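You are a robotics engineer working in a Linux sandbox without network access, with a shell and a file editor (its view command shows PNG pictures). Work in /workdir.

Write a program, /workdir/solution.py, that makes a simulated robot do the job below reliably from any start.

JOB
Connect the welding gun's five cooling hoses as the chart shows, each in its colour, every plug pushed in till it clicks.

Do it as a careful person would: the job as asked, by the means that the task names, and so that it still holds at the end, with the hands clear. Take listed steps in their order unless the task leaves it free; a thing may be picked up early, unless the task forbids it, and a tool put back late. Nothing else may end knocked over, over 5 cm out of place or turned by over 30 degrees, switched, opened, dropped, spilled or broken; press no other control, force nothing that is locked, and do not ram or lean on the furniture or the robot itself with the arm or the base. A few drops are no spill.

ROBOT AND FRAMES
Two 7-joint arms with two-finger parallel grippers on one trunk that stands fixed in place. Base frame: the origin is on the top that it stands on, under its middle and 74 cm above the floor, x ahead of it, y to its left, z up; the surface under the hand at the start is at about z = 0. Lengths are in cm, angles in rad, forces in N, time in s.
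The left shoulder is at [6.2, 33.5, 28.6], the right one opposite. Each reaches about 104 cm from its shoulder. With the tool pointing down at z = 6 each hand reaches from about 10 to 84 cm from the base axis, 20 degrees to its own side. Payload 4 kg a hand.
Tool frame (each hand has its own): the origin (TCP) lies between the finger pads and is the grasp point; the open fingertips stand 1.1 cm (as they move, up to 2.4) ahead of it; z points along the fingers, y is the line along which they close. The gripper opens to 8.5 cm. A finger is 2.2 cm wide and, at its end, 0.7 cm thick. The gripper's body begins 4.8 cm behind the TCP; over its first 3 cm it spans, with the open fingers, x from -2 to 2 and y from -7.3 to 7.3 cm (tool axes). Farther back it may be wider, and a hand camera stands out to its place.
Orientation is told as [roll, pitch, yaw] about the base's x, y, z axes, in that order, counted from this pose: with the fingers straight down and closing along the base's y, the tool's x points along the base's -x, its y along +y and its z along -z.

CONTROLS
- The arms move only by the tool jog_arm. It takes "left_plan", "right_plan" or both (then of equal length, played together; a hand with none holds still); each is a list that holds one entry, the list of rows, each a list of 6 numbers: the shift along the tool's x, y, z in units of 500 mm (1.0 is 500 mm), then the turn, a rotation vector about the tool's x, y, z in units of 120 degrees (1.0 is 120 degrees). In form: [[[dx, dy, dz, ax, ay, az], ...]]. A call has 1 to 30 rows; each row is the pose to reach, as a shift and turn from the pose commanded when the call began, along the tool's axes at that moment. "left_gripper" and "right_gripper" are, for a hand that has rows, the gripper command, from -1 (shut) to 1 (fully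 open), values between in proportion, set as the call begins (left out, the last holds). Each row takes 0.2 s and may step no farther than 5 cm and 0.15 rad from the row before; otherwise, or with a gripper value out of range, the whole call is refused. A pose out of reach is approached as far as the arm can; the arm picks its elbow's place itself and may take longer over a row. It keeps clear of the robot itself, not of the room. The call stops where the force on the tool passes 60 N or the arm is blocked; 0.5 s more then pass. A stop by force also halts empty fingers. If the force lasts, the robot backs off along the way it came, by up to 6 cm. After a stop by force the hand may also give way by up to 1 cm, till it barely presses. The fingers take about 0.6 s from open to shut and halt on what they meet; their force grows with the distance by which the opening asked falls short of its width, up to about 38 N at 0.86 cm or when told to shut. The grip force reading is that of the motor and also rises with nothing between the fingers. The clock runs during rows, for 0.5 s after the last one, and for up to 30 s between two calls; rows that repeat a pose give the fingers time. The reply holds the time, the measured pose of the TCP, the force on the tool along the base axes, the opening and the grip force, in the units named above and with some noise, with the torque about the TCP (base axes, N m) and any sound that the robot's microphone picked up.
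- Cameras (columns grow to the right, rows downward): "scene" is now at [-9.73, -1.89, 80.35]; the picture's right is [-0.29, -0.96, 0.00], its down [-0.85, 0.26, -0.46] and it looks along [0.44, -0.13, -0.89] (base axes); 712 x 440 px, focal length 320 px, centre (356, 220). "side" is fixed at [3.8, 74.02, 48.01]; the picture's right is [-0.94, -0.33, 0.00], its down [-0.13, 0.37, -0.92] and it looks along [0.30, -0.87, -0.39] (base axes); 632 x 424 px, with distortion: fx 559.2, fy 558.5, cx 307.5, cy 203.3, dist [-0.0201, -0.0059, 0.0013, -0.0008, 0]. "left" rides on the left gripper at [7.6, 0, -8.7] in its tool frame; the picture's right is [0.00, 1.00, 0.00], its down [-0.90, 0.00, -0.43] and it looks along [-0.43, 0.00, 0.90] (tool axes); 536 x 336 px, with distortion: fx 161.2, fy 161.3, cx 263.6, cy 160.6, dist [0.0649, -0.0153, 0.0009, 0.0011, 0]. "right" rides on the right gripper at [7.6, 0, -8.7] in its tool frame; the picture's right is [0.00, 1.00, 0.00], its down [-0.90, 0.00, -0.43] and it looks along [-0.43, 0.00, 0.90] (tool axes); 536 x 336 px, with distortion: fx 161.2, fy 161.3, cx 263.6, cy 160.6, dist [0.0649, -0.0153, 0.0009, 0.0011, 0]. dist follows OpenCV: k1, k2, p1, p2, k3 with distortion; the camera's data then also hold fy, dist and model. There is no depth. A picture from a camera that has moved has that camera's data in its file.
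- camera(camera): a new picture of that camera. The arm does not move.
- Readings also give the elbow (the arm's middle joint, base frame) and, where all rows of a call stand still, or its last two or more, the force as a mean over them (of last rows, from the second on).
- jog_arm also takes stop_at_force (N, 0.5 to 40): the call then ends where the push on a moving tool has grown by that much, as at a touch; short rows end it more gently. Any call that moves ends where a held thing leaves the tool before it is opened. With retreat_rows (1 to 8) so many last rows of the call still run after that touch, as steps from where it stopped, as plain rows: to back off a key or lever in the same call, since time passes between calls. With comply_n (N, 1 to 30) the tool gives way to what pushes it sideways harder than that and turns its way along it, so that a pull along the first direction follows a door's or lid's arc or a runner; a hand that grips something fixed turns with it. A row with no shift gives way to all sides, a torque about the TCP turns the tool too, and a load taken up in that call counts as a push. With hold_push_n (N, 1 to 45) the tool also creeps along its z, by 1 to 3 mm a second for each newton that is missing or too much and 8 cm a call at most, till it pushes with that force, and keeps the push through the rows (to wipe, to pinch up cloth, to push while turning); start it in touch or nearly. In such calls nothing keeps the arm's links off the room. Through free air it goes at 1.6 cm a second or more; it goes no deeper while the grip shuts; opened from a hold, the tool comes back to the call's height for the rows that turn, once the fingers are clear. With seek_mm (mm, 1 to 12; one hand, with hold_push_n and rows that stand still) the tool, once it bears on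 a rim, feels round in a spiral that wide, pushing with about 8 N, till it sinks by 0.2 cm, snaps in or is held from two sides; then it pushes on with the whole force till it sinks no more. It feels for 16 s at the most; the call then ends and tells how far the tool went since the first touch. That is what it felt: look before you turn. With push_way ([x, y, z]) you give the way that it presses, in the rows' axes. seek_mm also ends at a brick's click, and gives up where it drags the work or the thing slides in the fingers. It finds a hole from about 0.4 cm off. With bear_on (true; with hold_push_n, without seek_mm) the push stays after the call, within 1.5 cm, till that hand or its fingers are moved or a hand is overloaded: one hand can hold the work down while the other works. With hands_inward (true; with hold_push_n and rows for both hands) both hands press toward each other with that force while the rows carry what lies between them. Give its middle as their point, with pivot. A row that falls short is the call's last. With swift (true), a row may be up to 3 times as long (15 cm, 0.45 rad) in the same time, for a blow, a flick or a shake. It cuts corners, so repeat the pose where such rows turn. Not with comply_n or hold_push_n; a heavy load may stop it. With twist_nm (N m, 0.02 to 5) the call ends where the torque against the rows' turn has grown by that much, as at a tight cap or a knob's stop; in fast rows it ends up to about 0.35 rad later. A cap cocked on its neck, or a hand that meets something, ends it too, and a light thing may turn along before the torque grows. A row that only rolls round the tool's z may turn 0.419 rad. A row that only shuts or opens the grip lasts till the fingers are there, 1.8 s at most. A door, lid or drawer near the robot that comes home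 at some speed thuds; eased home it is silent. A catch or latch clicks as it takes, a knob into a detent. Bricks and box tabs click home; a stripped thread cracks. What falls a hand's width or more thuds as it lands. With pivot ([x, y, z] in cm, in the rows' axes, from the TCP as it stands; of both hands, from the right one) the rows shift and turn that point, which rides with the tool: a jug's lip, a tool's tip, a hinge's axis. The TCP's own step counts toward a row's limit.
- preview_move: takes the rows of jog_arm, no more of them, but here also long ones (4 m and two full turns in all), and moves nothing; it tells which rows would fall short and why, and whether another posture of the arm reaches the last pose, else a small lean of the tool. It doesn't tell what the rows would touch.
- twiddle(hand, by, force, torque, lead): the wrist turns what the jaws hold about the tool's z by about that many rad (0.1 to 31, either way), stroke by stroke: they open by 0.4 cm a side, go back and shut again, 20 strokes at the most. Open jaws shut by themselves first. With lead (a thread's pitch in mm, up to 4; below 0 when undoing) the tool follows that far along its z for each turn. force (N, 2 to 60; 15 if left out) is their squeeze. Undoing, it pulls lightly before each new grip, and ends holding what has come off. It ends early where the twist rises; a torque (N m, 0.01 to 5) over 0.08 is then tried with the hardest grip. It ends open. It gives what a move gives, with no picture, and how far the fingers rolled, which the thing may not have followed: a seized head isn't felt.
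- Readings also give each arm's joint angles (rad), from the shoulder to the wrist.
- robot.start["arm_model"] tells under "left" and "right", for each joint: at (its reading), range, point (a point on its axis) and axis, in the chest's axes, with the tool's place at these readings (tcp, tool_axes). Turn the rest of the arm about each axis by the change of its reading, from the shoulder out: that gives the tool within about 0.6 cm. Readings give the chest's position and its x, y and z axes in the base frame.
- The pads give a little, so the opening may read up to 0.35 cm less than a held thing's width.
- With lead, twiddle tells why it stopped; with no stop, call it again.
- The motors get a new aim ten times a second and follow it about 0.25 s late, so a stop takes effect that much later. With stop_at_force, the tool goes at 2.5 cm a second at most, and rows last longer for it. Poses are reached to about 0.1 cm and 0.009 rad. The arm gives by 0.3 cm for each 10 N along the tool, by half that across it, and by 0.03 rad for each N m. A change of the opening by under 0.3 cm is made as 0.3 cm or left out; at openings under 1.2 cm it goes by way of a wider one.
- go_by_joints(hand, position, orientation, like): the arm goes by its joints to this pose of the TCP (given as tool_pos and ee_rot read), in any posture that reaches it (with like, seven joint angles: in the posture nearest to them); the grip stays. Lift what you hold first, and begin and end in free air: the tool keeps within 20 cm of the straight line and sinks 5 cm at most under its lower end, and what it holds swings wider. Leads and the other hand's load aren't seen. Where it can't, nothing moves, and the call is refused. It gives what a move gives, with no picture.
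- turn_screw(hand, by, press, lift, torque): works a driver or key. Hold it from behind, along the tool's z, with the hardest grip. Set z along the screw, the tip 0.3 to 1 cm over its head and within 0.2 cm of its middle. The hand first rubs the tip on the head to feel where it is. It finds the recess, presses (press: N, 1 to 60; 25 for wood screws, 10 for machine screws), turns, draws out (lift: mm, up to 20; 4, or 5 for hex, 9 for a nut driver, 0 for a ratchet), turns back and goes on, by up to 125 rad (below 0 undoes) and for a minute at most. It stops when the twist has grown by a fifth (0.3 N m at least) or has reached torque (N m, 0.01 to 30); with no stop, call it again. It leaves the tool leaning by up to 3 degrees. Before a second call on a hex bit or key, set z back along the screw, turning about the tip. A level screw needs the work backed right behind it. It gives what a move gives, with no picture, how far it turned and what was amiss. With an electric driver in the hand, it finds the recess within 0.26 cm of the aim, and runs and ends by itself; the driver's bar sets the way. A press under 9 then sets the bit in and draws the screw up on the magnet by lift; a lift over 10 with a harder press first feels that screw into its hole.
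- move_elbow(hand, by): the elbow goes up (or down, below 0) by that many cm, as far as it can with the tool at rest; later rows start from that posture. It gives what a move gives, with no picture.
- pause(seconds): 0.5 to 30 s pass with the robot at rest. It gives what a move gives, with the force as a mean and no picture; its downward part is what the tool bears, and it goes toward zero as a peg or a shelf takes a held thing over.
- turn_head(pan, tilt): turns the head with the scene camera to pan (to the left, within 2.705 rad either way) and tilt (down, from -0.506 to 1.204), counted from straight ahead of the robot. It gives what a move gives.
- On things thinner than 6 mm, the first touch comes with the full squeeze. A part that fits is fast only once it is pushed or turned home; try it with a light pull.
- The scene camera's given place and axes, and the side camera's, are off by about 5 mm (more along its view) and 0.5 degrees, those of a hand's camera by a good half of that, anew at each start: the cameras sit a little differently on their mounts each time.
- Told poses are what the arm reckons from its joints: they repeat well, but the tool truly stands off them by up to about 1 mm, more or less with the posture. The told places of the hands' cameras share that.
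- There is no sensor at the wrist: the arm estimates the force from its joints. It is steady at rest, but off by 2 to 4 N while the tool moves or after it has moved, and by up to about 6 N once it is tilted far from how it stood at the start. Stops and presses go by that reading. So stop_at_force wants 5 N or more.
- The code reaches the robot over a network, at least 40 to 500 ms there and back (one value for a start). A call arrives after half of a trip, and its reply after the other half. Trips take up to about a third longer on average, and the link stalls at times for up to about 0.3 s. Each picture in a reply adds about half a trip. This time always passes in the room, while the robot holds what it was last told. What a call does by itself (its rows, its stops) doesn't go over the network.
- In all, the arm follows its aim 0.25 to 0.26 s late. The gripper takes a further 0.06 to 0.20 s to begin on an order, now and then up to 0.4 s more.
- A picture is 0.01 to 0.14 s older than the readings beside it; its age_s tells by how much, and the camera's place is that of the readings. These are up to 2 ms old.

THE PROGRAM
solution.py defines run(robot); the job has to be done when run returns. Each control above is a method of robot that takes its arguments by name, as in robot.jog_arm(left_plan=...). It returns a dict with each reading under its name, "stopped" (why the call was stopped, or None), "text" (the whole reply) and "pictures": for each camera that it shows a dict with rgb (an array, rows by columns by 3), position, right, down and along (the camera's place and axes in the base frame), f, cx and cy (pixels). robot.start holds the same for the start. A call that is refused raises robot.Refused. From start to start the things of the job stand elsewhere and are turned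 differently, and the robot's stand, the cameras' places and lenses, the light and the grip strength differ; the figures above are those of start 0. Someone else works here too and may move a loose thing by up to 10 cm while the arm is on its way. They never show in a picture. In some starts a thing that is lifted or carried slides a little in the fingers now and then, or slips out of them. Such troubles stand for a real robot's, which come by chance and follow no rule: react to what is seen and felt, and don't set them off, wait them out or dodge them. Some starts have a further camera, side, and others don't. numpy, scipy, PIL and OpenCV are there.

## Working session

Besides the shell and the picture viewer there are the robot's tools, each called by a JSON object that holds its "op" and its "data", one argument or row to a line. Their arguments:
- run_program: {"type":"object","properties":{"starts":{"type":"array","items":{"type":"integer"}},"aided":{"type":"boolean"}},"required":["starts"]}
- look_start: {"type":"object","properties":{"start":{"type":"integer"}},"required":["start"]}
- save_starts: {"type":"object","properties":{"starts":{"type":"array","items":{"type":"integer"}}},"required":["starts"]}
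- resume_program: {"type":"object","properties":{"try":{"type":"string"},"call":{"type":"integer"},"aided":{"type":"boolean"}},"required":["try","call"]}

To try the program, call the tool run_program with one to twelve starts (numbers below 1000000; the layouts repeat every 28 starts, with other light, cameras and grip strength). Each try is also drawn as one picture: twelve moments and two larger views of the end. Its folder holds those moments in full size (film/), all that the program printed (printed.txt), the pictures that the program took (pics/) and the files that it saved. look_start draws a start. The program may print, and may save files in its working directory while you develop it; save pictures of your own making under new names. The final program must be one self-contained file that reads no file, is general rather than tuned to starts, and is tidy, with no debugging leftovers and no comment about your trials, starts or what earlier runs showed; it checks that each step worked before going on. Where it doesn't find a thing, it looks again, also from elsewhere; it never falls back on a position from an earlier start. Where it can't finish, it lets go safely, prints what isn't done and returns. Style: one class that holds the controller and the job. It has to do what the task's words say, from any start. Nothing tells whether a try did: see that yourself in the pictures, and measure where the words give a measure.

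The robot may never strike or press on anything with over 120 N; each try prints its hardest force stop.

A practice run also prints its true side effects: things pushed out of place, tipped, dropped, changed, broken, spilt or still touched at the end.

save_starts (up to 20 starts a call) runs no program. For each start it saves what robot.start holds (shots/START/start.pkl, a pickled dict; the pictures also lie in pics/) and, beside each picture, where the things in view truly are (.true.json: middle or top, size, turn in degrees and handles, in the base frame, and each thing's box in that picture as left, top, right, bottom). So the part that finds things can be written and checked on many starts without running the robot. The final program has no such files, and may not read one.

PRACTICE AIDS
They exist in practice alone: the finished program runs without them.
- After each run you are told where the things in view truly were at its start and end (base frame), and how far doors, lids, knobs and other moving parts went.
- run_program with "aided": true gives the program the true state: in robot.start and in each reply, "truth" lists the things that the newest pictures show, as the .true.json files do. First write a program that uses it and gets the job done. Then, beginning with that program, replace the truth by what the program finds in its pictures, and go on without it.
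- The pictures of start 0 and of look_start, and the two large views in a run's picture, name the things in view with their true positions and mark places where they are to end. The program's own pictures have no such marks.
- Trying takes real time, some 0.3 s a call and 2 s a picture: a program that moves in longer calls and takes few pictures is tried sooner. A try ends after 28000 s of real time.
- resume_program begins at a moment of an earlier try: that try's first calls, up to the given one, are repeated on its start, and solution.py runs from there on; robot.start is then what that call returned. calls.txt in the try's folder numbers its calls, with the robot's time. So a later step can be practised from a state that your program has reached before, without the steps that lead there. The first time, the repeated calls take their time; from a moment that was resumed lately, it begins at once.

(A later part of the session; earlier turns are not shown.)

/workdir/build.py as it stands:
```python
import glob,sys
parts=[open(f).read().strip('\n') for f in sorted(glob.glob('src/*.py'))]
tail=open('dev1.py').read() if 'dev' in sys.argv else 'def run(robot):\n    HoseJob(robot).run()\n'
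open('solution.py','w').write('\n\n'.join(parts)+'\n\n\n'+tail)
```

{"op": "run_program", "data": {
  "starts": [14,15,16,17,18,19]
}}

```text
start 14: the program ran to its end; ended at 1190 s after 595 calls; force stops 0; side effects: none; picture: runs/029_start14/film.png
truly, at the start (base frame, cm): blue cooling hose middle [23.1, -26.2, 0.4]; blue hose plug middle [24.1, -2.3, 0.8], turned 176.0 degrees; blue hose plug middle [23.2, -50.1, 0.8], turned 2.0 degrees; blue cooling hose middle [32.4, -31.2, 0.7]; blue hose plug middle [32.2, -7.3, 0.8], turned 0.0 degrees; blue hose plug middle [35.3, -54.9, 0.8], turned -173.0 degrees; yellow cooling hose middle [40.7, -30.4, 0.5]; yellow hose plug middle [41.0, -13.0, 0.8], turned 168.0 degrees; yellow hose plug middle [39.8, -47.8, 0.8], turned 170.0 degrees; red cooling hose middle [15.0, -31.6, 0.4]; red hose plug middle [18.6, -2.4, 0.8], turned -4.0 degrees; red hose plug middle [10.5, -60.7, 0.8], turned -7.0 degrees; red cooling hose middle [34.1, -27.6, 0.4]; red hose plug middle [36.3, 1.8, 0.8], turned -4.0 degrees; red hose plug middle [30.3, -56.7, 0.8], turned -9.0 degrees
truly, at the end (base frame, cm): blue cooling hose middle [30.2, -15.4, 3.0]; blue hose plug middle [42.5, -10.1, 4.5], turned 97.0 degrees; blue hose plug middle [42.5, -20.5, 6.0], turned 89.0 degrees; blue cooling hose middle [31.5, -27.6, 2.5]; blue hose plug middle [42.5, -14.4, 4.5], turned -90.0 degrees; blue hose plug middle [42.5, -40.8, 3.6], turned -90.0 degrees; yellow cooling hose middle [33.0, -28.4, 6.8]; yellow hose plug middle [42.5, -25.5, 6.0], turned 90.0 degrees; yellow hose plug middle [42.5, -31.5, 9.2], turned -90.0 degrees; red cooling hose middle [29.8, -18.8, 4.4]; red hose plug middle [42.5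, -1.5, 4.5], turned -95.0 degrees; red hose plug middle [42.5, -35.8, 9.2], turned 88.0 degrees; red cooling hose middle [30.9, -25.4, 1.8]; red hose plug middle [42.5, -5.8, 4.5], turned 126.0 degrees; red hose plug middle [42.5, -45.1, 3.6], turned 84.0 degrees; wiper caddy middle [36.5, 24.0, 3.0], turned -90.0 degrees
All five hoses are connected and have clicked.

start 15: the program ran to its end; ended at 1201 s after 604 calls; force stops 0; side effects: none; picture: runs/029_start15/film.png
truly, at the start (base frame, cm): blue cooling hose middle [27.0, -24.5, 0.4]; blue hose plug middle [27.2, -0.6, 0.8], turned 178.0 degrees; blue hose plug middle [27.9, -48.4, 0.8], turned 5.0 degrees; blue cooling hose middle [32.2, -34.3, 0.4]; blue hose plug middle [34.6, -10.5, 0.8], turned 173.0 degrees; blue hose plug middle [30.9, -58.2, 0.8], turned -1.0 degrees; yellow cooling hose middle [44.1, -33.0, 0.7]; yellow hose plug middle [37.0, -17.2, 0.8], turned 31.0 degrees; yellow hose plug middle [48.4, -49.8, 0.8], turned -173.0 degrees; red cooling hose middle [23.1, -21.5, 0.4]; red hose plug middle [25.5, 7.8, 0.8], turned -1.0 degrees; red hose plug middle [19.6, -50.7, 0.8], turned -5.0 degrees; red cooling hose middle [43.3, -31.2, 0.4]; red hose plug middle [43.1, -1.9, 0.8], turned 4.0 degrees; red hose plug middle [41.9, -60.5, 0.8], turned 2.0 degrees; wiper caddy middle [41.5, 24.0, 3.0], turned -90.0 degrees
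truly, at the end (base frame, cm): blue cooling hose middle [35.2, -15.5, 3.0]; blue hose plug middle [47.5, -10.1, 4.5], turned 120.0 degrees; blue hose plug middle [47.5, -20.5, 6.0], turned 86.0 degrees; blue cooling hose middle [36.5, -27.6, 2.5]; blue hose plug middle [47.5, -14.4, 4.5], turned -95.0 degrees; blue hose plug middle [47.5, -40.8, 3.6], turned 88.0 degrees; yellow cooling hose middle [38.1, -28.6, 6.7]; yellow hose plug middle [47.5, -25.5, 6.0], turned -91.0 degrees; yellow hose plug middle [47.5, -31.5, 9.2], turned -87.0 degrees; red cooling hose middle [34.8, -18.9, 4.3]; red hose plug middle [47.5, -1.5, 4.5], turned 98.0 degrees; red hose plug middle [47.5, -35.8, 9.2], turned -80.0 degrees; red cooling hose middle [35.9, -25.3, 1.8]; red hose plug middle [47.5, -5.8, 4.5], turned -94.0 degrees; red hose plug middle [47.5, -45.1, 3.6], turned 72.0 degrees; wiper caddy middle [41.5, 24.0, 3.0], turned -90.0 degrees
Port J: the plug has slid too far in the fingers.
All five hoses are connected and have clicked.

start 16: the program ran to its end; ended at 1179 s after 625 calls; force stops 0; side effects: none; picture: runs/029_start16/film.png
truly, at the start (base frame, cm): blue cooling hose middle [23.8, -23.4, 0.4]; blue hose plug middle [31.0, -0.7, 0.8], turned 160.0 degrees; blue hose plug middle [20.4, -46.9, 0.8], turned -4.0 degrees; blue cooling hose middle [34.1, -37.5, 0.7]; blue hose plug middle [30.6, -13.8, 0.8], turned 11.0 degrees; blue hose plug middle [38.3, -61.1, 0.8], turned -175.0 degrees; yellow cooling hose middle [43.8, -28.8, 0.5]; yellow hose plug middle [44.2, -11.3, 0.8], turned 168.0 degrees; yellow hose plug middle [42.9, -46.1, 0.8], turned 169.0 degrees; red cooling hose middle [27.8, -35.1, 0.6]; red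 hose plug middle [19.5, -7.5, 0.8], turned 44.0 degrees; red hose plug middle [28.3, -64.2, 0.8], turned 174.0 degrees; red cooling hose middle [39.8, -26.5, 0.4]; red hose plug middle [42.1, 2.5, 0.8], turned 1.0 degrees; red hose plug middle [32.1, -54.7, 0.8], turned -19.0 degrees
truly, at the end (base frame, cm): blue cooling hose middle [35.1, -15.0, 3.2]; blue hose plug middle [47.5, -10.1, 4.5], turned 123.0 degrees; blue hose plug middle [47.5, -20.5, 6.0], turned 89.0 degrees; blue cooling hose middle [36.5, -27.6, 2.5]; blue hose plug middle [47.5, -14.4, 4.5], turned -90.0 degrees; blue hose plug middle [47.5, -40.8, 3.6], turned -87.0 degrees; yellow cooling hose middle [38.0, -28.4, 6.8]; yellow hose plug middle [47.5, -25.5, 6.0], turned 90.0 degrees; yellow hose plug middle [47.5, -31.5, 9.2], turned -86.0 degrees; red cooling hose middle [34.8, -19.2, 4.1]; red hose plug middle [47.5, -1.5, 4.5], turned -90.0 degrees; red hose plug middle [47.5, -35.8, 9.2], turned 88.0 degrees; red cooling hose middle [36.0, -25.4, 1.8]; red hose plug middle [47.5, -5.8, 4.5], turned -95.0 degrees; red hose plug middle [47.5, -45.1, 3.6], turned 68.0 degrees; wiper caddy middle [41.5, 24.0, 3.0], turned -90.0 degrees
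Port F: the plug has slid too far in the fingers.
All five hoses are connected and have clicked.

start 17: the program ran to its end; ended at 1422 s after 683 calls; force stops 0; side effects: none; picture: runs/029_start17/film.png
truly, at the start (base frame, cm): blue cooling hose middle [23.8, -23.5, 0.4]; blue hose plug middle [23.9, 0.5, 0.8], turned 178.0 degrees; blue hose plug middle [24.7, -47.4, 0.8], turned -1.0 degrees; blue cooling hose middle [38.0, -29.1, 0.4]; blue hose plug middle [42.8, -5.7, 0.8], turned 168.0 degrees; blue hose plug middle [36.0, -52.8, 0.8], turned -1.0 degrees; yellow cooling hose middle [36.0, -22.1, 1.0]; yellow hose plug middle [30.6, -5.6, 0.8], turned 24.0 degrees; yellow hose plug middle [41.1, -38.8, 0.8], turned -166.0 degrees; red cooling hose middle [17.8, -27.4, 0.5]; red hose plug middle [17.1, 2.0, 0.9], turned 162.0 degrees; red hose plug middle [21.1, -56.6, 0.9], turned 23.0 degrees; red cooling hose middle [28.2, -28.7, 0.4]; red hose plug middle [27.3, 0.7, 0.8], turned 2.0 degrees; red hose plug middle [28.1, -58.1, 0.8], turned 1.0 degrees; wiper caddy middle [36.5, 24.0, 3.0], turned -90.0 degrees
truly, at the end (base frame, cm): blue cooling hose middle [30.1, -15.8, 3.3]; blue hose plug middle [42.5, -10.1, 4.5], turned 106.0 degrees; blue hose plug middle [42.5, -20.5, 6.0], turned -86.0 degrees; blue cooling hose middle [31.5, -27.6, 2.5]; blue hose plug middle [42.5, -14.4, 4.5], turned 92.0 degrees; blue hose plug middle [42.5, -40.8, 3.6], turned 92.0 degrees; yellow cooling hose middle [33.2, -28.5, 6.9]; yellow hose plug middle [42.5, -25.4, 6.0], turned -91.0 degrees; yellow hose plug middle [42.5, -31.5, 9.2], turned -90.0 degrees; red cooling hose middle [29.6, -19.0, 5.0]; red hose plug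 middle [42.5, -1.5, 4.5], turned -73.0 degrees; red hose plug middle [42.5, -35.8, 9.2], turned -90.0 degrees; red cooling hose middle [30.9, -25.4, 1.9]; red hose plug middle [42.5, -5.8, 4.5], turned -125.0 degrees; red hose plug middle [42.5, -45.1, 3.6], turned 89.0 degrees; wiper caddy middle [36.5, 24.0, 3.0], turned -90.0 degrees
Port G: something is in the way of the fingers.
Port G: the plug has slid too far in the fingers.
Port E: the plug has slid too far in the fingers.
All five hoses are connected and have clicked.

start 18: the program ran to its end; ended at 1769 s after 931 calls; force stops 0; side effects: none; picture: runs/029_start18/film.png
truly, at the start (base frame, cm): blue cooling hose middle [26.7, -16.5, 0.4]; blue hose plug middle [27.6, 7.4, 0.8], turned 177.0 degrees; blue hose plug middle [28.0, -40.3, 0.8], turned 7.0 degrees; blue cooling hose middle [41.7, -13.4, 0.4]; blue hose plug middle [45.0, 10.3, 0.8], turned 173.0 degrees; blue hose plug middle [38.0, -37.0, 0.8], turned 166.0 degrees; yellow cooling hose middle [38.0, -13.3, 0.5]; yellow hose plug middle [35.6, 3.8, 0.8], turned -170.0 degrees; yellow hose plug middle [38.3, -30.6, 0.8], turned -2.0 degrees; red cooling hose middle [25.7, -18.7, 0.9]; red hose plug middle [22.0, 10.4, 0.8], turned -171.0 degrees; red hose plug middle [26.2, -48.1, 0.8], turned -1.0 degrees; red cooling hose middle [36.3, -16.9, 0.6]; red hose plug middle [39.8, 12.2, 0.8], turned 167.0 degrees; red hose plug middle [33.4, -46.2, 0.8], turned -3.0 degrees
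truly, at the end (base frame, cm): blue cooling hose middle [35.1, -5.4, 3.5]; blue hose plug middle [47.5, -0.1, 4.5], turned 132.0 degrees; blue hose plug middle [47.5, -10.5, 6.0], turned -89.0 degrees; blue cooling hose middle [36.5, -17.6, 2.3]; blue hose plug middle [47.5, -4.4, 4.5], turned 94.0 degrees; blue hose plug middle [47.5, -30.8, 3.6], turned 89.0 degrees; yellow cooling hose middle [38.1, -18.7, 6.1]; yellow hose plug middle [47.5, -15.5, 6.0], turned 90.0 degrees; yellow hose plug middle [47.5, -21.5, 9.2], turned 89.0 degrees; red cooling hose middle [34.8, -9.0, 4.2]; red hose plug middle [47.5, 8.5, 4.5], turned 122.0 degrees; red hose plug middle [47.5, -25.8, 9.2], turned 95.0 degrees; red cooling hose middle [36.3, -15.0, 3.7]; red hose plug middle [47.5, 4.2, 4.5], turned 91.0 degrees; red hose plug middle [47.5, -35.1, 3.6], turned 90.0 degrees; wiper caddy middle [41.5, 34.0, 3.0], turned -90.0 degrees
Port G: the right hand did not get through.
Port G: the right hand did not get through.
Port G: the plug has slid too far in the fingers.
Port E: the plug has slid too far in the fingers.
All five hoses are connected and have clicked.

start 19: the program ran to its end; ended at 1157 s after 674 calls; force stops 0; side effects: none; picture: runs/029_start19/film.png
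truly, at the start (base frame, cm): blue cooling hose middle [26.9, -31.9, 0.4]; blue hose plug middle [28.6, -8.1, 0.8], turned 175.0 degrees; blue hose plug middle [26.3, -55.8, 0.8], turned 1.0 degrees; blue cooling hose middle [35.2, -26.8, 0.4]; blue hose plug middle [36.1, -2.9, 0.8], turned 177.0 degrees; blue hose plug middle [35.3, -50.7, 0.8], turned 2.0 degrees; yellow cooling hose middle [40.4, -33.4, 0.5]; yellow hose plug middle [40.4, -16.0, 0.8], turned 169.0 degrees; yellow hose plug middle [39.9, -50.8, 0.8], turned 171.0 degrees; red cooling hose middle [22.5, -38.5, 0.4]; red hose plug middle [19.1, -9.2, 0.8], turned 10.0 degrees; red hose plug middle [24.9, -67.8, 0.8], turned 7.0 degrees; red cooling hose middle [43.1, -38.5, 0.4]; red hose plug middle [45.9, -9.2, 0.8], turned -2.0 degrees; red hose plug middle [39.3, -67.6, 0.8], turned -5.0 degrees; wiper caddy middle [41.5, 19.0, 3.0], turned -90.0 degrees
truly, at the end (base frame, cm): blue cooling hose middle [35.2, -20.3, 3.0]; blue hose plug middle [47.5, -15.1, 4.5], turned -106.0 degrees; blue hose plug middle [47.5, -25.5, 6.0], turned 90.0 degrees; blue cooling hose middle [36.5, -32.6, 2.4]; blue hose plug middle [47.5, -19.4, 4.5], turned 91.0 degrees; blue hose plug middle [47.5, -45.8, 3.6], turned 77.0 degrees; yellow cooling hose middle [38.0, -33.6, 6.9]; yellow hose plug middle [47.5, -30.5, 6.0], turned 93.0 degrees; yellow hose plug middle [47.5, -36.5, 9.2], turned 91.0 degrees; red cooling hose middle [34.7, -24.0, 4.5]; red hose plug middle [47.5, -6.5, 4.5], turned 91.0 degrees; red hose plug middle [47.5, -40.8, 9.2], turned 73.0 degrees; red cooling hose middle [35.9, -30.5, 1.9]; red hose plug middle [47.5, -10.8, 4.5], turned 99.0 degrees; red hose plug middle [47.5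, -50.1, 3.6], turned -67.0 degrees; caddy end panel middle [41.0, 42.5, 4.5], turned -90.0 degrees
Port G: something is in the way of the fingers.
Port G: the plug has slid too far in the fingers.
All five hoses are connected and have clicked.
```

View /workdir/runs/029_start18/film.png

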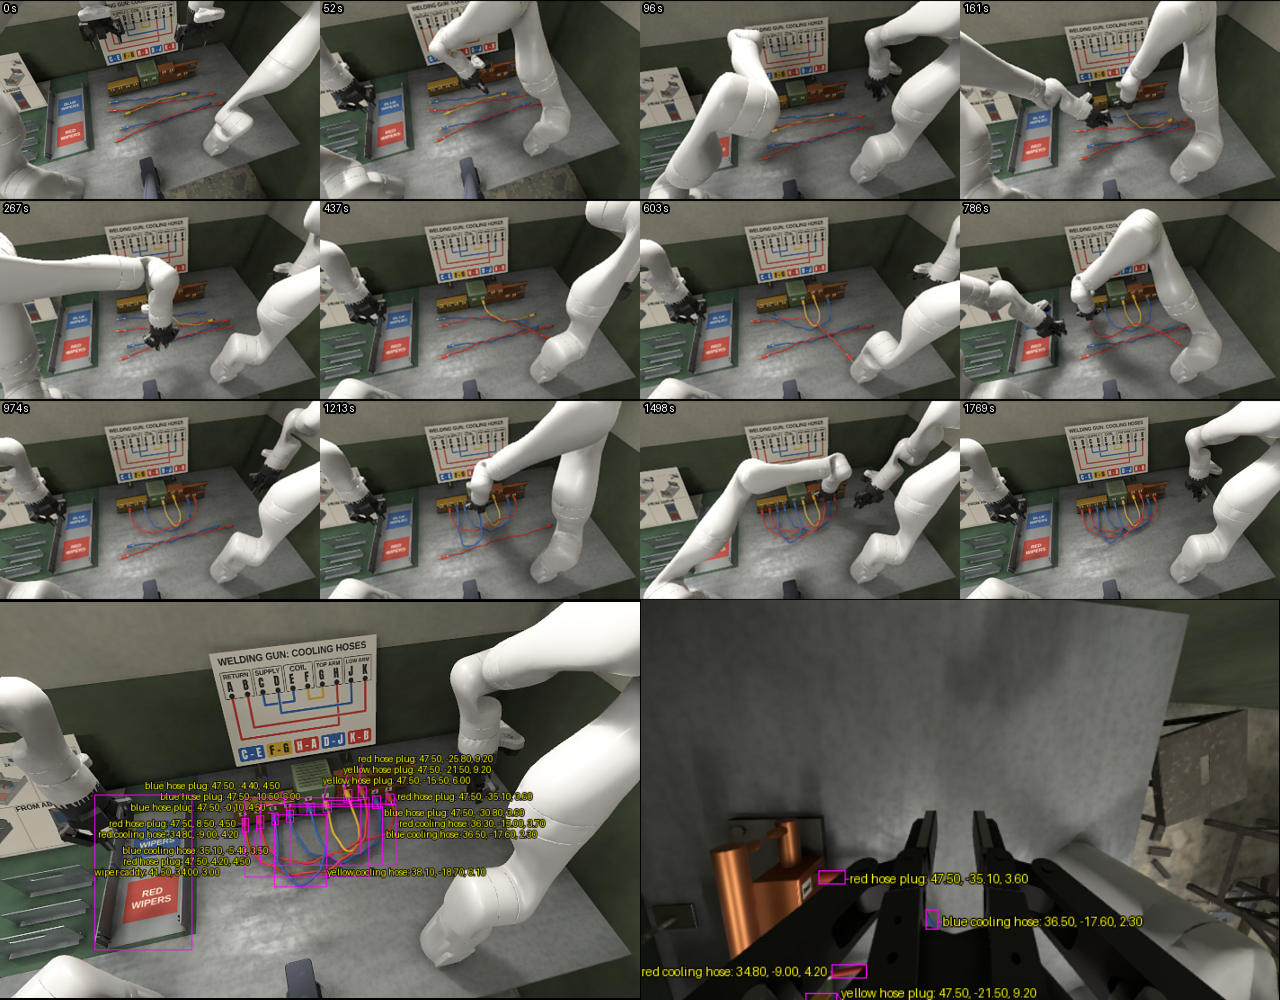

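```bash
cd /workdir; ls runs/029_start18/film; cut -d' ' -f4- runs/029_start*/calls.txt | sort | uniq -c | sort -rn | head; cat > ends.py <<'E'
import sys,glob,cv2,numpy as np
I=[]
for d in sorted(glob.glob(f'runs/{sys.argv[1]}_*')):
    f=sorted(glob.glob(d+'/pics/*_scene.png'))[-1]; a=cv2.imread(f)
    e=cv2.imread(sorted(glob.glob(d+'/film/*'))[-1])
    h=[x for x in sorted(glob.glob(d+'/pics/*.png'),key=lambda x:int(x.split('/')[-1].split('_')[0]))][-3]
    im=np.hstack([cv2.resize(a[40:320,200:520],(384,336)),cv2.imread(h)]); cv2.putText(im,d[14:],(5,20),0,0.7,(0,255,255),2); I.append(im)
if len(I)%2: I.append(0*I[0])
cv2.imwrite('v/a.png',np.vstack([np.hstack(I[k:k+2]) for k in range(0,len(I),2)]))
E
python ends.py 029
```

```text
00_0s.png
01_52s.png
02_96s.png
03_161s.png
04_267s.png
05_437s.png
06_603s.png
07_786s.png
08_974s.png
09_1213s.png
10_1498s.png
11_1769s.png
   2916 jog_arm
   1157 camera
     25 move_elbow
      8 go_by_joints
      6 turn_head
```

View /workdir/v/a.png

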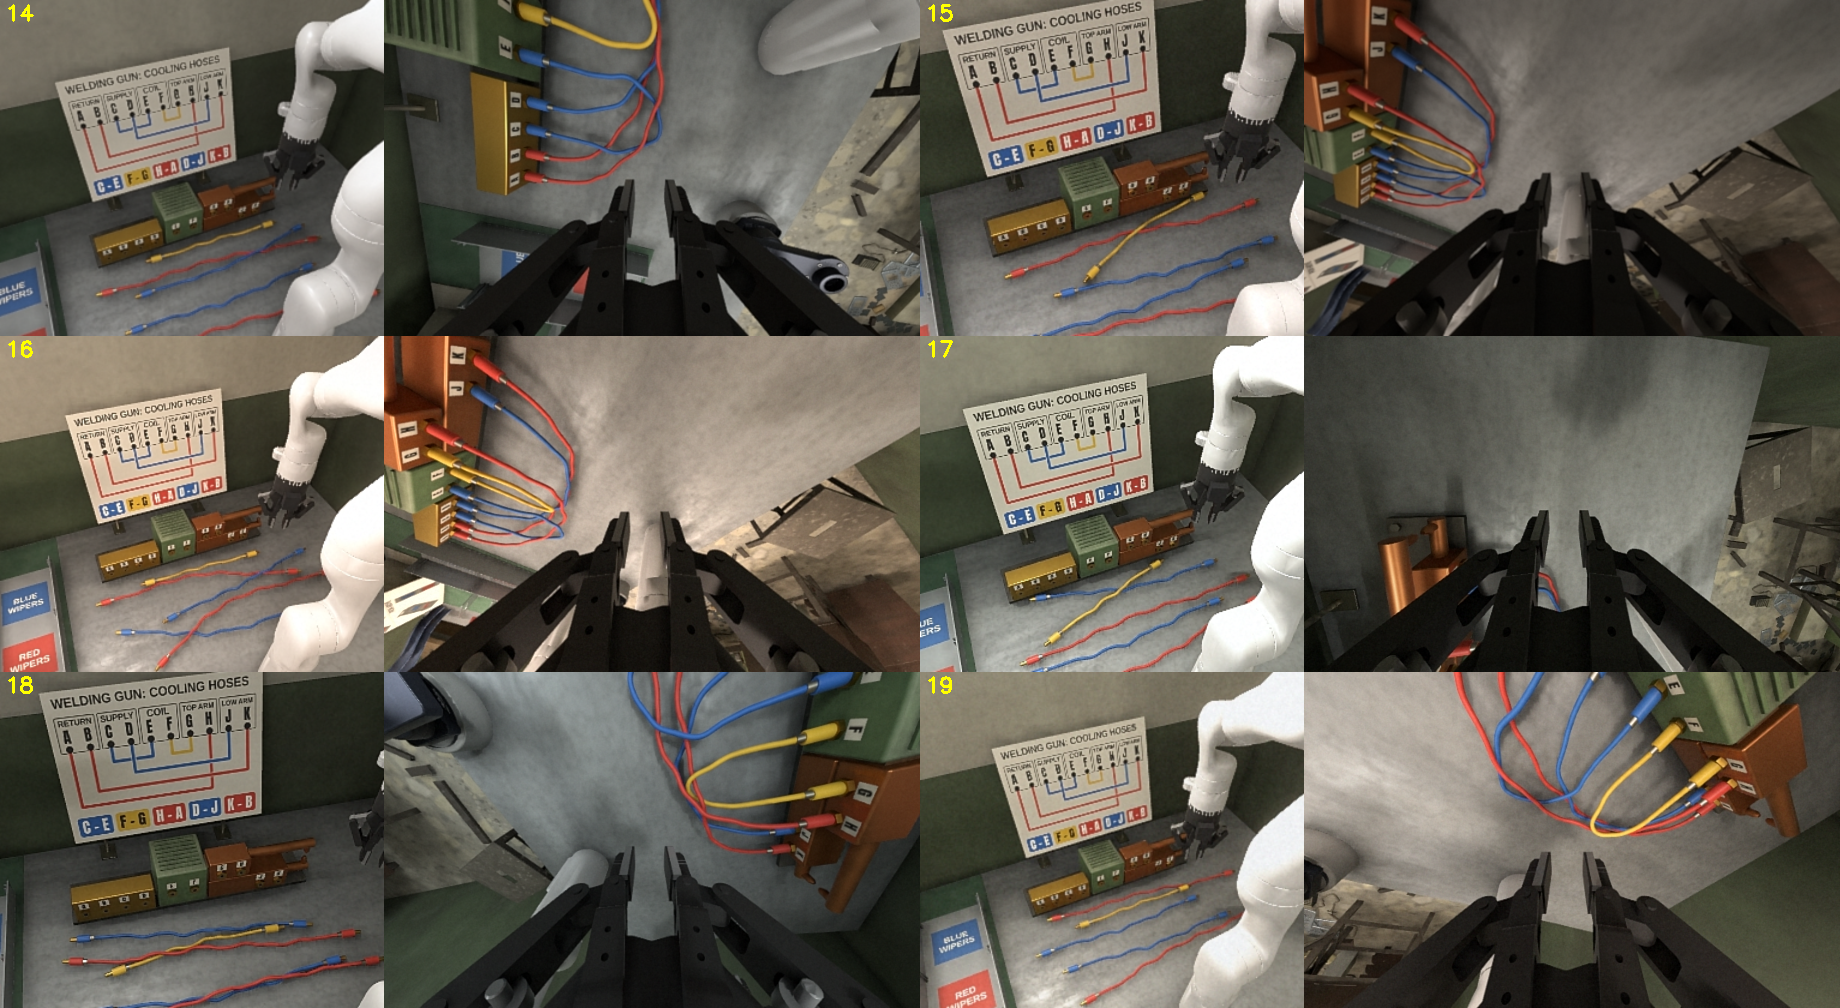

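{"op": "run_program", "data": {
  "starts": [20,21,22,23,24,25,26,27]
}}

```text
start 20: the program ran to its end; ended at 1325 s after 713 calls; force stops 0; side effects: none; picture: runs/030_start20/film.png
truly, at the start (base frame, cm): blue cooling hose middle [22.6, -16.4, 0.4]; blue hose plug middle [22.4, 7.6, 0.8], turned -178.0 degrees; blue hose plug middle [23.9, -40.2, 0.8], turned 4.0 degrees; blue cooling hose middle [36.1, -17.3, 0.4]; blue hose plug middle [32.5, 6.3, 0.8], turned -174.0 degrees; blue hose plug middle [41.2, -40.7, 0.8], turned -169.0 degrees; yellow cooling hose middle [32.3, -19.2, 1.0]; yellow hose plug middle [41.2, -4.3, 0.8], turned 151.0 degrees; yellow hose plug middle [21.5, -32.8, 0.8], turned -34.0 degrees; red cooling hose middle [15.2, -24.9, 0.4]; red hose plug middle [15.1, 4.5, 0.8], turned 3.0 degrees; red hose plug middle [14.4, -54.3, 0.8], turned 1.0 degrees; red cooling hose middle [37.2, -33.8, 0.6]; red hose plug middle [43.3, -5.2, 0.8], turned 173.0 degrees; red hose plug middle [26.5, -61.1, 0.8], turned -24.0 degrees
truly, at the end (base frame, cm): blue cooling hose middle [30.2, -15.5, 3.0]; blue hose plug middle [42.5, -10.1, 4.5], turned 102.0 degrees; blue hose plug middle [42.5, -20.5, 6.0], turned 82.0 degrees; blue cooling hose middle [31.5, -27.1, 2.2]; blue hose plug middle [42.5, -14.4, 4.5], turned 91.0 degrees; blue hose plug middle [42.5, -40.8, 3.6], turned 89.0 degrees; yellow cooling hose middle [33.0, -28.6, 6.7]; yellow hose plug middle [42.5, -25.5, 6.0], turned -92.0 degrees; yellow hose plug middle [42.5, -31.5, 9.2], turned -79.0 degrees; red cooling hose middle [29.8, -18.8, 4.3]; red hose plug middle [42.5, -1.5, 4.5], turned 94.0 degrees; red hose plug middle [42.5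, -35.8, 9.2], turned 89.0 degrees; red cooling hose middle [31.0, -25.6, 2.2]; red hose plug middle [42.5, -5.8, 4.5], turned 90.0 degrees; red hose plug middle [42.5, -45.1, 3.6], turned 90.0 degrees; wiper caddy middle [36.5, 24.0, 3.0], turned -90.0 degrees
Port E: the plug has slid too far in the fingers.
All five hoses are connected and have clicked.

start 21: the program ran to its end; ended at 1138 s after 612 calls; force stops 0; side effects: none; picture: runs/030_start21/film.png
truly, at the start (base frame, cm): blue cooling hose middle [22.9, -10.7, 0.7]; blue hose plug middle [26.3, 12.9, 0.8], turned 95.0 degrees; blue hose plug middle [21.7, -34.5, 0.8], turned -2.0 degrees; blue cooling hose middle [36.0, -12.8, 0.7]; blue hose plug middle [34.0, 10.6, 0.8], turned -1.0 degrees; blue hose plug middle [45.2, -34.3, 0.8], turned -152.0 degrees; yellow cooling hose middle [41.9, -8.4, 0.8]; yellow hose plug middle [37.4, 8.4, 0.8], turned -165.0 degrees; yellow hose plug middle [44.8, -25.5, 0.8], turned 10.0 degrees; red cooling hose middle [24.1, -11.1, 0.4]; red hose plug middle [20.8, 18.1, 0.8], turned -180.0 degrees; red hose plug middle [25.8, -40.4, 0.8], turned 2.0 degrees; red cooling hose middle [39.3, -14.0, 0.4]; red hose plug middle [48.0, 14.1, 0.8], turned -21.0 degrees; red hose plug middle [34.1, -42.8, 0.8], turned -2.0 degrees; wiper caddy middle [41.5, 39.0, 3.0], turned -90.0 degrees
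truly, at the end (base frame, cm): blue cooling hose middle [35.1, -0.4, 3.4]; blue hose plug middle [47.5, 4.9, 4.5], turned -174.0 degrees; blue hose plug middle [47.5, -5.5, 6.0], turned 88.0 degrees; blue cooling hose middle [36.5, -12.6, 2.5]; blue hose plug middle [47.5, 0.6, 4.5], turned -90.0 degrees; blue hose plug middle [47.5, -25.8, 3.6], turned 88.0 degrees; yellow cooling hose middle [38.0, -13.6, 7.2]; yellow hose plug middle [47.5, -10.5, 6.0], turned 89.0 degrees; yellow hose plug middle [47.5, -16.5, 9.2], turned 90.0 degrees; red cooling hose middle [35.0, -4.0, 3.7]; red hose plug middle [47.5, 13.5, 4.5], turned 156.0 degrees; red hose plug middle [47.5, -20.8, 9.2], turned 87.0 degrees; red cooling hose middle [35.9, -10.5, 1.9]; red hose plug middle [47.5, 9.2, 4.5], turned 91.0 degrees; red hose plug middle [47.5, -30.1, 3.6], turned 86.0 degrees; wiper caddy middle [41.5, 39.0, 3.0], turned -90.0 degrees
All five hoses are connected and have clicked.

start 22: the program ran to its end; ended at 1549 s after 722 calls; force stops 0; side effects: none; picture: runs/030_start22/film.png
truly, at the start (base frame, cm): blue cooling hose middle [24.8, -22.2, 0.4]; blue hose plug middle [19.3, 1.1, 0.8], turned -167.0 degrees; blue hose plug middle [31.3, -45.2, 0.8], turned -169.0 degrees; blue cooling hose middle [34.9, -19.2, 0.4]; blue hose plug middle [34.0, 4.7, 0.8], turned -179.0 degrees; blue hose plug middle [36.9, -43.0, 0.8], turned 7.0 degrees; yellow cooling hose middle [29.5, -21.0, 0.6]; yellow hose plug middle [30.5, -3.6, 0.8], turned 176.0 degrees; yellow hose plug middle [28.0, -38.3, 0.9], turned 17.0 degrees; red cooling hose middle [12.4, -17.9, 0.4]; red hose plug middle [8.0, 11.2, 0.8], turned 12.0 degrees; red hose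 plug middle [15.7, -47.1, 0.8], turned 9.0 degrees; red cooling hose middle [18.9, -16.6, 0.4]; red hose plug middle [17.1, 12.7, 0.8], turned 7.0 degrees; red hose plug middle [19.6, -46.0, 0.8], turned 4.0 degrees
truly, at the end (base frame, cm): blue cooling hose middle [25.2, -5.4, 3.0]; blue hose plug middle [37.5, -0.1, 4.5], turned 97.0 degrees; blue hose plug middle [37.5, -10.5, 6.0], turned 90.0 degrees; blue cooling hose middle [26.5, -17.6, 2.4]; blue hose plug middle [37.5, -4.4, 4.5], turned -93.0 degrees; blue hose plug middle [37.5, -30.8, 3.6], turned 88.0 degrees; yellow cooling hose middle [28.0, -18.5, 6.9]; yellow hose plug middle [37.5, -15.4, 6.0], turned 90.0 degrees; yellow hose plug middle [37.5, -21.5, 9.2], turned 90.0 degrees; red cooling hose middle [24.7, -8.8, 4.5]; red hose plug middle [37.5, 8.5, 4.5], turned 91.0 degrees; red hose plug middle [37.5, -25.8, 9.2], turned 90.0 degrees; red cooling hose middle [26.0, -15.4, 1.8]; red hose plug middle [37.5, 4.2, 4.5], turned -113.0 degrees; red hose plug middle [37.5, -35.1, 3.6], turned -90.0 degrees; wiper caddy middle [31.5, 34.0, 3.0], turned -90.0 degrees
Port G: the right hand did not get through.
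All five hoses are connected and have clicked.

start 23: the program ran to its end; ended at 1302 s after 664 calls; force stops 0; side effects: none; picture: runs/030_start23/film.png
truly, at the start (base frame, cm): blue cooling hose middle [35.0, -35.5, 0.7]; blue hose plug middle [40.0, -12.1, 0.8], turned -5.0 degrees; blue hose plug middle [28.3, -58.4, 0.8], turned -20.0 degrees; blue cooling hose middle [30.3, -33.7, 0.7]; blue hose plug middle [29.6, -9.9, 0.8], turned 178.0 degrees; blue hose plug middle [34.2, -57.2, 0.9], turned 30.0 degrees; yellow cooling hose middle [35.1, -29.1, 0.5]; yellow hose plug middle [32.6, -11.9, 0.8], turned -176.0 degrees; yellow hose plug middle [39.0, -46.1, 0.8], turned 18.0 degrees; red cooling hose middle [17.6, -31.0, 0.4]; red hose plug middle [15.8, -1.7, 0.8], turned 7.0 degrees; red hose plug middle [18.4, -60.4, 0.8], turned 4.0 degrees; red cooling hose middle [24.5, -28.2, 0.4]; red hose plug middle [24.7, 1.2, 0.8], turned 3.0 degrees; red hose plug middle [23.3, -57.6, 0.8], turned 0.0 degrees; wiper caddy middle [36.5, 19.0, 3.0], turned -90.0 degrees
truly, at the end (base frame, cm): blue cooling hose middle [31.8, -33.6, 4.4]; blue hose plug middle [42.5, -19.4, 4.5], turned -89.0 degrees; blue hose plug middle [42.5, -45.8, 3.6], turned -90.0 degrees; blue cooling hose middle [30.0, -20.3, 3.8]; blue hose plug middle [42.5, -15.1, 4.5], turned 108.0 degrees; blue hose plug middle [42.5, -25.5, 6.0], turned 81.0 degrees; yellow cooling hose middle [33.1, -32.8, 6.3]; yellow hose plug middle [42.5, -30.4, 6.0], turned 68.0 degrees; yellow hose plug middle [42.5, -36.5, 9.2], turned 89.0 degrees; red cooling hose middle [29.7, -24.0, 4.5]; red hose plug middle [42.5, -6.5, 4.5], turned 93.0 degrees; red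 hose plug middle [42.5, -40.8, 9.2], turned 90.0 degrees; red cooling hose middle [30.9, -30.5, 1.9]; red hose plug middle [42.5, -10.8, 4.5], turned -103.0 degrees; red hose plug middle [42.5, -50.0, 3.6], turned 61.0 degrees; caddy end panel middle [36.0, 42.5, 4.5], turned -90.0 degrees
Port J: the plug is not where it was seen.
Port E: the right hand did not get through.
All five hoses are connected and have clicked.

start 24: the program ran to its end; ended at 1256 s after 668 calls; force stops 0; side effects: none; picture: runs/030_start24/film.png
truly, at the start (base frame, cm): blue cooling hose middle [16.2, -25.0, 0.4]; blue hose plug middle [16.0, -1.4, 0.8], turned 174.0 degrees; blue hose plug middle [22.8, -47.5, 0.8], turned 22.0 degrees; blue cooling hose middle [31.1, -31.9, 0.4]; blue hose plug middle [31.2, -8.0, 0.8], turned 179.0 degrees; blue hose plug middle [32.1, -55.8, 0.8], turned 4.0 degrees; yellow cooling hose middle [34.4, -27.2, 0.5]; yellow hose plug middle [34.6, -9.8, 0.8], turned 168.0 degrees; yellow hose plug middle [33.6, -44.6, 0.8], turned 170.0 degrees; red cooling hose middle [18.8, -41.2, 0.7]; red hose plug middle [21.7, -11.9, 0.8], turned 172.0 degrees; red hose plug middle [15.6, -70.5, 0.8], turned -3.0 degrees; red cooling hose middle [38.7, -25.8, 0.4]; red hose plug middle [40.4, 3.5, 0.8], turned 0.0 degrees; red hose plug middle [36.0, -55.1, 0.8], turned -3.0 degrees; wiper caddy middle [36.5, 19.0, 3.0], turned -90.0 degrees
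truly, at the end (base frame, cm): blue cooling hose middle [30.2, -20.2, 3.0]; blue hose plug middle [42.5, -15.0, 4.5], turned 83.0 degrees; blue hose plug middle [42.5, -25.5, 6.0], turned 88.0 degrees; blue cooling hose middle [31.5, -32.7, 2.4]; blue hose plug middle [42.5, -19.4, 4.5], turned 92.0 degrees; blue hose plug middle [42.5, -45.8, 3.6], turned 66.0 degrees; yellow cooling hose middle [33.0, -33.4, 6.9]; yellow hose plug middle [42.5, -30.5, 6.0], turned 90.0 degrees; yellow hose plug middle [42.5, -36.5, 9.2], turned 90.0 degrees; red cooling hose middle [29.9, -23.8, 4.1]; red hose plug middle [42.5, -6.5, 4.5], turned -90.0 degrees; red hose plug middle [42.5, -40.8, 9.2], turned 89.0 degrees; red cooling hose middle [30.9, -30.4, 1.9]; red hose plug middle [42.5, -10.8, 4.5], turned 98.0 degrees; red hose plug middle [42.5, -50.1, 3.6], turned 73.0 degrees; caddy end panel middle [36.0, 42.5, 4.5], turned -90.0 degrees
Port F: the plug has slid too far in the fingers.
Port E: something is in the way of the fingers.
All five hoses are connected and have clicked.

start 25: the program ran to its end; ended at 1195 s after 687 calls; force stops 0; side effects: none; picture: runs/030_start25/film.png
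truly, at the start (base frame, cm): blue cooling hose middle [17.6, -30.8, 0.7]; blue hose plug middle [11.1, -7.8, 0.8], turned 18.0 degrees; blue hose plug middle [24.3, -53.8, 0.9], turned -164.0 degrees; blue cooling hose middle [35.1, -20.6, 0.7]; blue hose plug middle [38.8, 3.0, 0.8], turned 172.0 degrees; blue hose plug middle [30.7, -44.1, 0.8], turned -16.0 degrees; yellow cooling hose middle [37.1, -22.3, 0.8]; yellow hose plug middle [36.3, -5.0, 0.9], turned 22.0 degrees; yellow hose plug middle [36.1, -39.7, 0.9], turned 158.0 degrees; red cooling hose middle [17.4, -22.8, 0.4]; red hose plug middle [19.1, 6.5, 0.8], turned 0.0 degrees; red hose plug middle [14.4, -51.9, 0.8], turned 0.0 degrees; red cooling hose middle [33.6, -20.2, 0.4]; red hose plug middle [26.8, 8.4, 0.8], turned 13.0 degrees; red hose plug middle [39.6, -49.0, 0.8], turned 12.0 degrees
truly, at the end (base frame, cm): blue cooling hose middle [30.2, -10.5, 3.1]; blue hose plug middle [42.5, -5.1, 4.5], turned 94.0 degrees; blue hose plug middle [42.5, -15.5, 6.0], turned 68.0 degrees; blue cooling hose middle [31.5, -22.6, 2.4]; blue hose plug middle [42.5, -9.4, 4.5], turned 92.0 degrees; blue hose plug middle [42.5, -35.8, 3.6], turned -76.0 degrees; yellow cooling hose middle [33.0, -23.5, 6.6]; yellow hose plug middle [42.5, -20.4, 6.0], turned -119.0 degrees; yellow hose plug middle [42.5, -26.5, 9.2], turned 89.0 degrees; red cooling hose middle [29.7, -13.7, 4.4]; red hose plug middle [42.5, 3.5, 4.5], turned 97.0 degrees; red hose plug middle [42.5, -30.8, 9.2], turned 90.0 degrees; red cooling hose middle [30.9, -20.4, 1.8]; red hose plug middle [42.5, -0.8, 4.5], turned -121.0 degrees; red hose plug middle [42.5, -40.1, 3.6], turned 85.0 degrees; wiper caddy middle [36.5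, 29.0, 3.0], turned -90.0 degrees
All five hoses are connected and have clicked.

start 26: the program ran to its end; ended at 1071 s after 597 calls; force stops 0; side effects: none; picture: runs/030_start26/film.png
truly, at the start (base frame, cm): blue cooling hose middle [28.0, -11.3, 0.4]; blue hose plug middle [28.6, 12.6, 0.8], turned 177.0 degrees; blue hose plug middle [28.5, -35.2, 0.8], turned 3.0 degrees; blue cooling hose middle [35.6, -8.5, 0.4]; blue hose plug middle [36.7, 15.4, 0.8], turned 176.0 degrees; blue hose plug middle [35.7, -32.4, 0.8], turned 2.0 degrees; yellow cooling hose middle [39.6, -10.8, 0.6]; yellow hose plug middle [39.0, 6.6, 0.8], turned -178.0 degrees; yellow hose plug middle [38.9, -28.2, 0.8], turned -2.0 degrees; red cooling hose middle [21.7, -19.0, 0.4]; red hose plug middle [17.5, 10.1, 0.8], turned 11.0 degrees; red hose plug middle [24.9, -48.2, 0.8], turned 8.0 degrees; red cooling hose middle [40.8, -22.0, 0.4]; red hose plug middle [45.0, 7.1, 0.8], turned -6.0 degrees; red hose plug middle [35.1, -50.8, 0.8], turned -8.0 degrees
truly, at the end (base frame, cm): blue cooling hose middle [35.2, -5.4, 3.0]; blue hose plug middle [47.5, -0.1, 4.5], turned -113.0 degrees; blue hose plug middle [47.5, -10.5, 6.0], turned 90.0 degrees; blue cooling hose middle [36.5, -17.6, 2.4]; blue hose plug middle [47.5, -4.4, 4.5], turned 92.0 degrees; blue hose plug middle [47.5, -30.8, 3.6], turned 88.0 degrees; yellow cooling hose middle [38.0, -18.6, 7.2]; yellow hose plug middle [47.5, -15.5, 6.0], turned 90.0 degrees; yellow hose plug middle [47.5, -21.5, 9.2], turned 90.0 degrees; red cooling hose middle [34.7, -8.9, 4.4]; red hose plug middle [47.5, 8.5, 4.5], turned -94.0 degrees; red hose plug middle [47.5, -25.8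, 9.2], turned -89.0 degrees; red cooling hose middle [35.9, -15.4, 1.8]; red hose plug middle [47.5, 4.2, 4.5], turned 95.0 degrees; red hose plug middle [47.5, -35.1, 3.6], turned -1.0 degrees; wiper caddy middle [41.5, 34.0, 3.0], turned -90.0 degrees
All five hoses are connected and have clicked.

start 27: the program ran to its end; ended at 1202 s after 631 calls; force stops 0; side effects: none; picture: runs/030_start27/film.png
truly, at the start (base frame, cm): blue cooling hose middle [26.7, -5.3, 0.4]; blue hose plug middle [28.4, 18.6, 0.8], turned 175.0 degrees; blue hose plug middle [26.2, -29.2, 0.8], turned 0.0 degrees; blue cooling hose middle [35.3, 2.2, 0.8]; blue hose plug middle [35.9, 26.1, 0.9], turned 5.0 degrees; blue hose plug middle [34.3, -21.7, 0.8], turned 176.0 degrees; yellow cooling hose middle [42.0, -0.7, 0.5]; yellow hose plug middle [39.4, 16.5, 0.8], turned 177.0 degrees; yellow hose plug middle [44.0, -18.0, 0.8], turned 180.0 degrees; red cooling hose middle [22.7, -11.1, 0.4]; red hose plug middle [21.1, 18.3, 0.8], turned 7.0 degrees; red hose plug middle [23.4, -40.5, 0.8], turned 3.0 degrees; red cooling hose middle [35.4, -13.6, 0.4]; red hose plug middle [30.9, 15.3, 0.8], turned 12.0 degrees; red hose plug middle [37.1, -42.9, 0.8], turned 5.0 degrees
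truly, at the end (base frame, cm): blue cooling hose middle [35.1, 4.6, 3.4]; blue hose plug middle [47.5, 9.9, 4.5], turned 117.0 degrees; blue hose plug middle [47.5, -0.5, 6.0], turned 88.0 degrees; blue cooling hose middle [36.5, -7.5, 3.3]; blue hose plug middle [47.5, 5.6, 4.5], turned -90.0 degrees; blue hose plug middle [47.5, -20.8, 3.6], turned -92.0 degrees; yellow cooling hose middle [38.0, -8.5, 6.9]; yellow hose plug middle [47.5, -5.4, 6.0], turned 95.0 degrees; yellow hose plug middle [47.5, -11.5, 9.2], turned 89.0 degrees; red cooling hose middle [35.0, 1.0, 3.7]; red hose plug middle [47.5, 18.5, 4.5], turned 104.0 degrees; red hose plug middle [47.5, -15.8, 9.2], turned 87.0 degrees; red cooling hose middle [35.9, -5.4, 1.9]; red hose plug middle [47.5, 14.2, 4.5], turned -102.0 degrees; red hose plug middle [47.5, -25.1, 3.6], turned 86.0 degrees; wiper caddy middle [41.5, 44.0, 3.0], turned -90.0 degrees
Port E: the plug has slid too far in the fingers.
All five hoses are connected and have clicked.
```

```bash
cd /workdir; cmp solution.py final_v7.py && cat > ends.py <<'E'
import sys,glob,cv2,numpy as np
I=[]
for d in sorted(glob.glob(f'runs/{sys.argv[1]}_*')):
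    im=cv2.imread(sorted(glob.glob(d+'/film/*'))[-1]); h,w=im.shape[:2]
    im=cv2.resize(im[:int(h*.8),int(w*.15):int(w*.85)],(480,336),interpolation=cv2.INTER_AREA); cv2.putText(im,d[14:],(5,20),0,0.7,(0,255,255),2); I.append(im)
while len(I)%4: I.append(0*I[0])
cv2.imwrite('v/a.png',np.vstack([np.hstack(I[k:k+4]) for k in range(0,len(I),4)]))
E
python ends.py 030; python build.py dev
```

```text
(no output)
```

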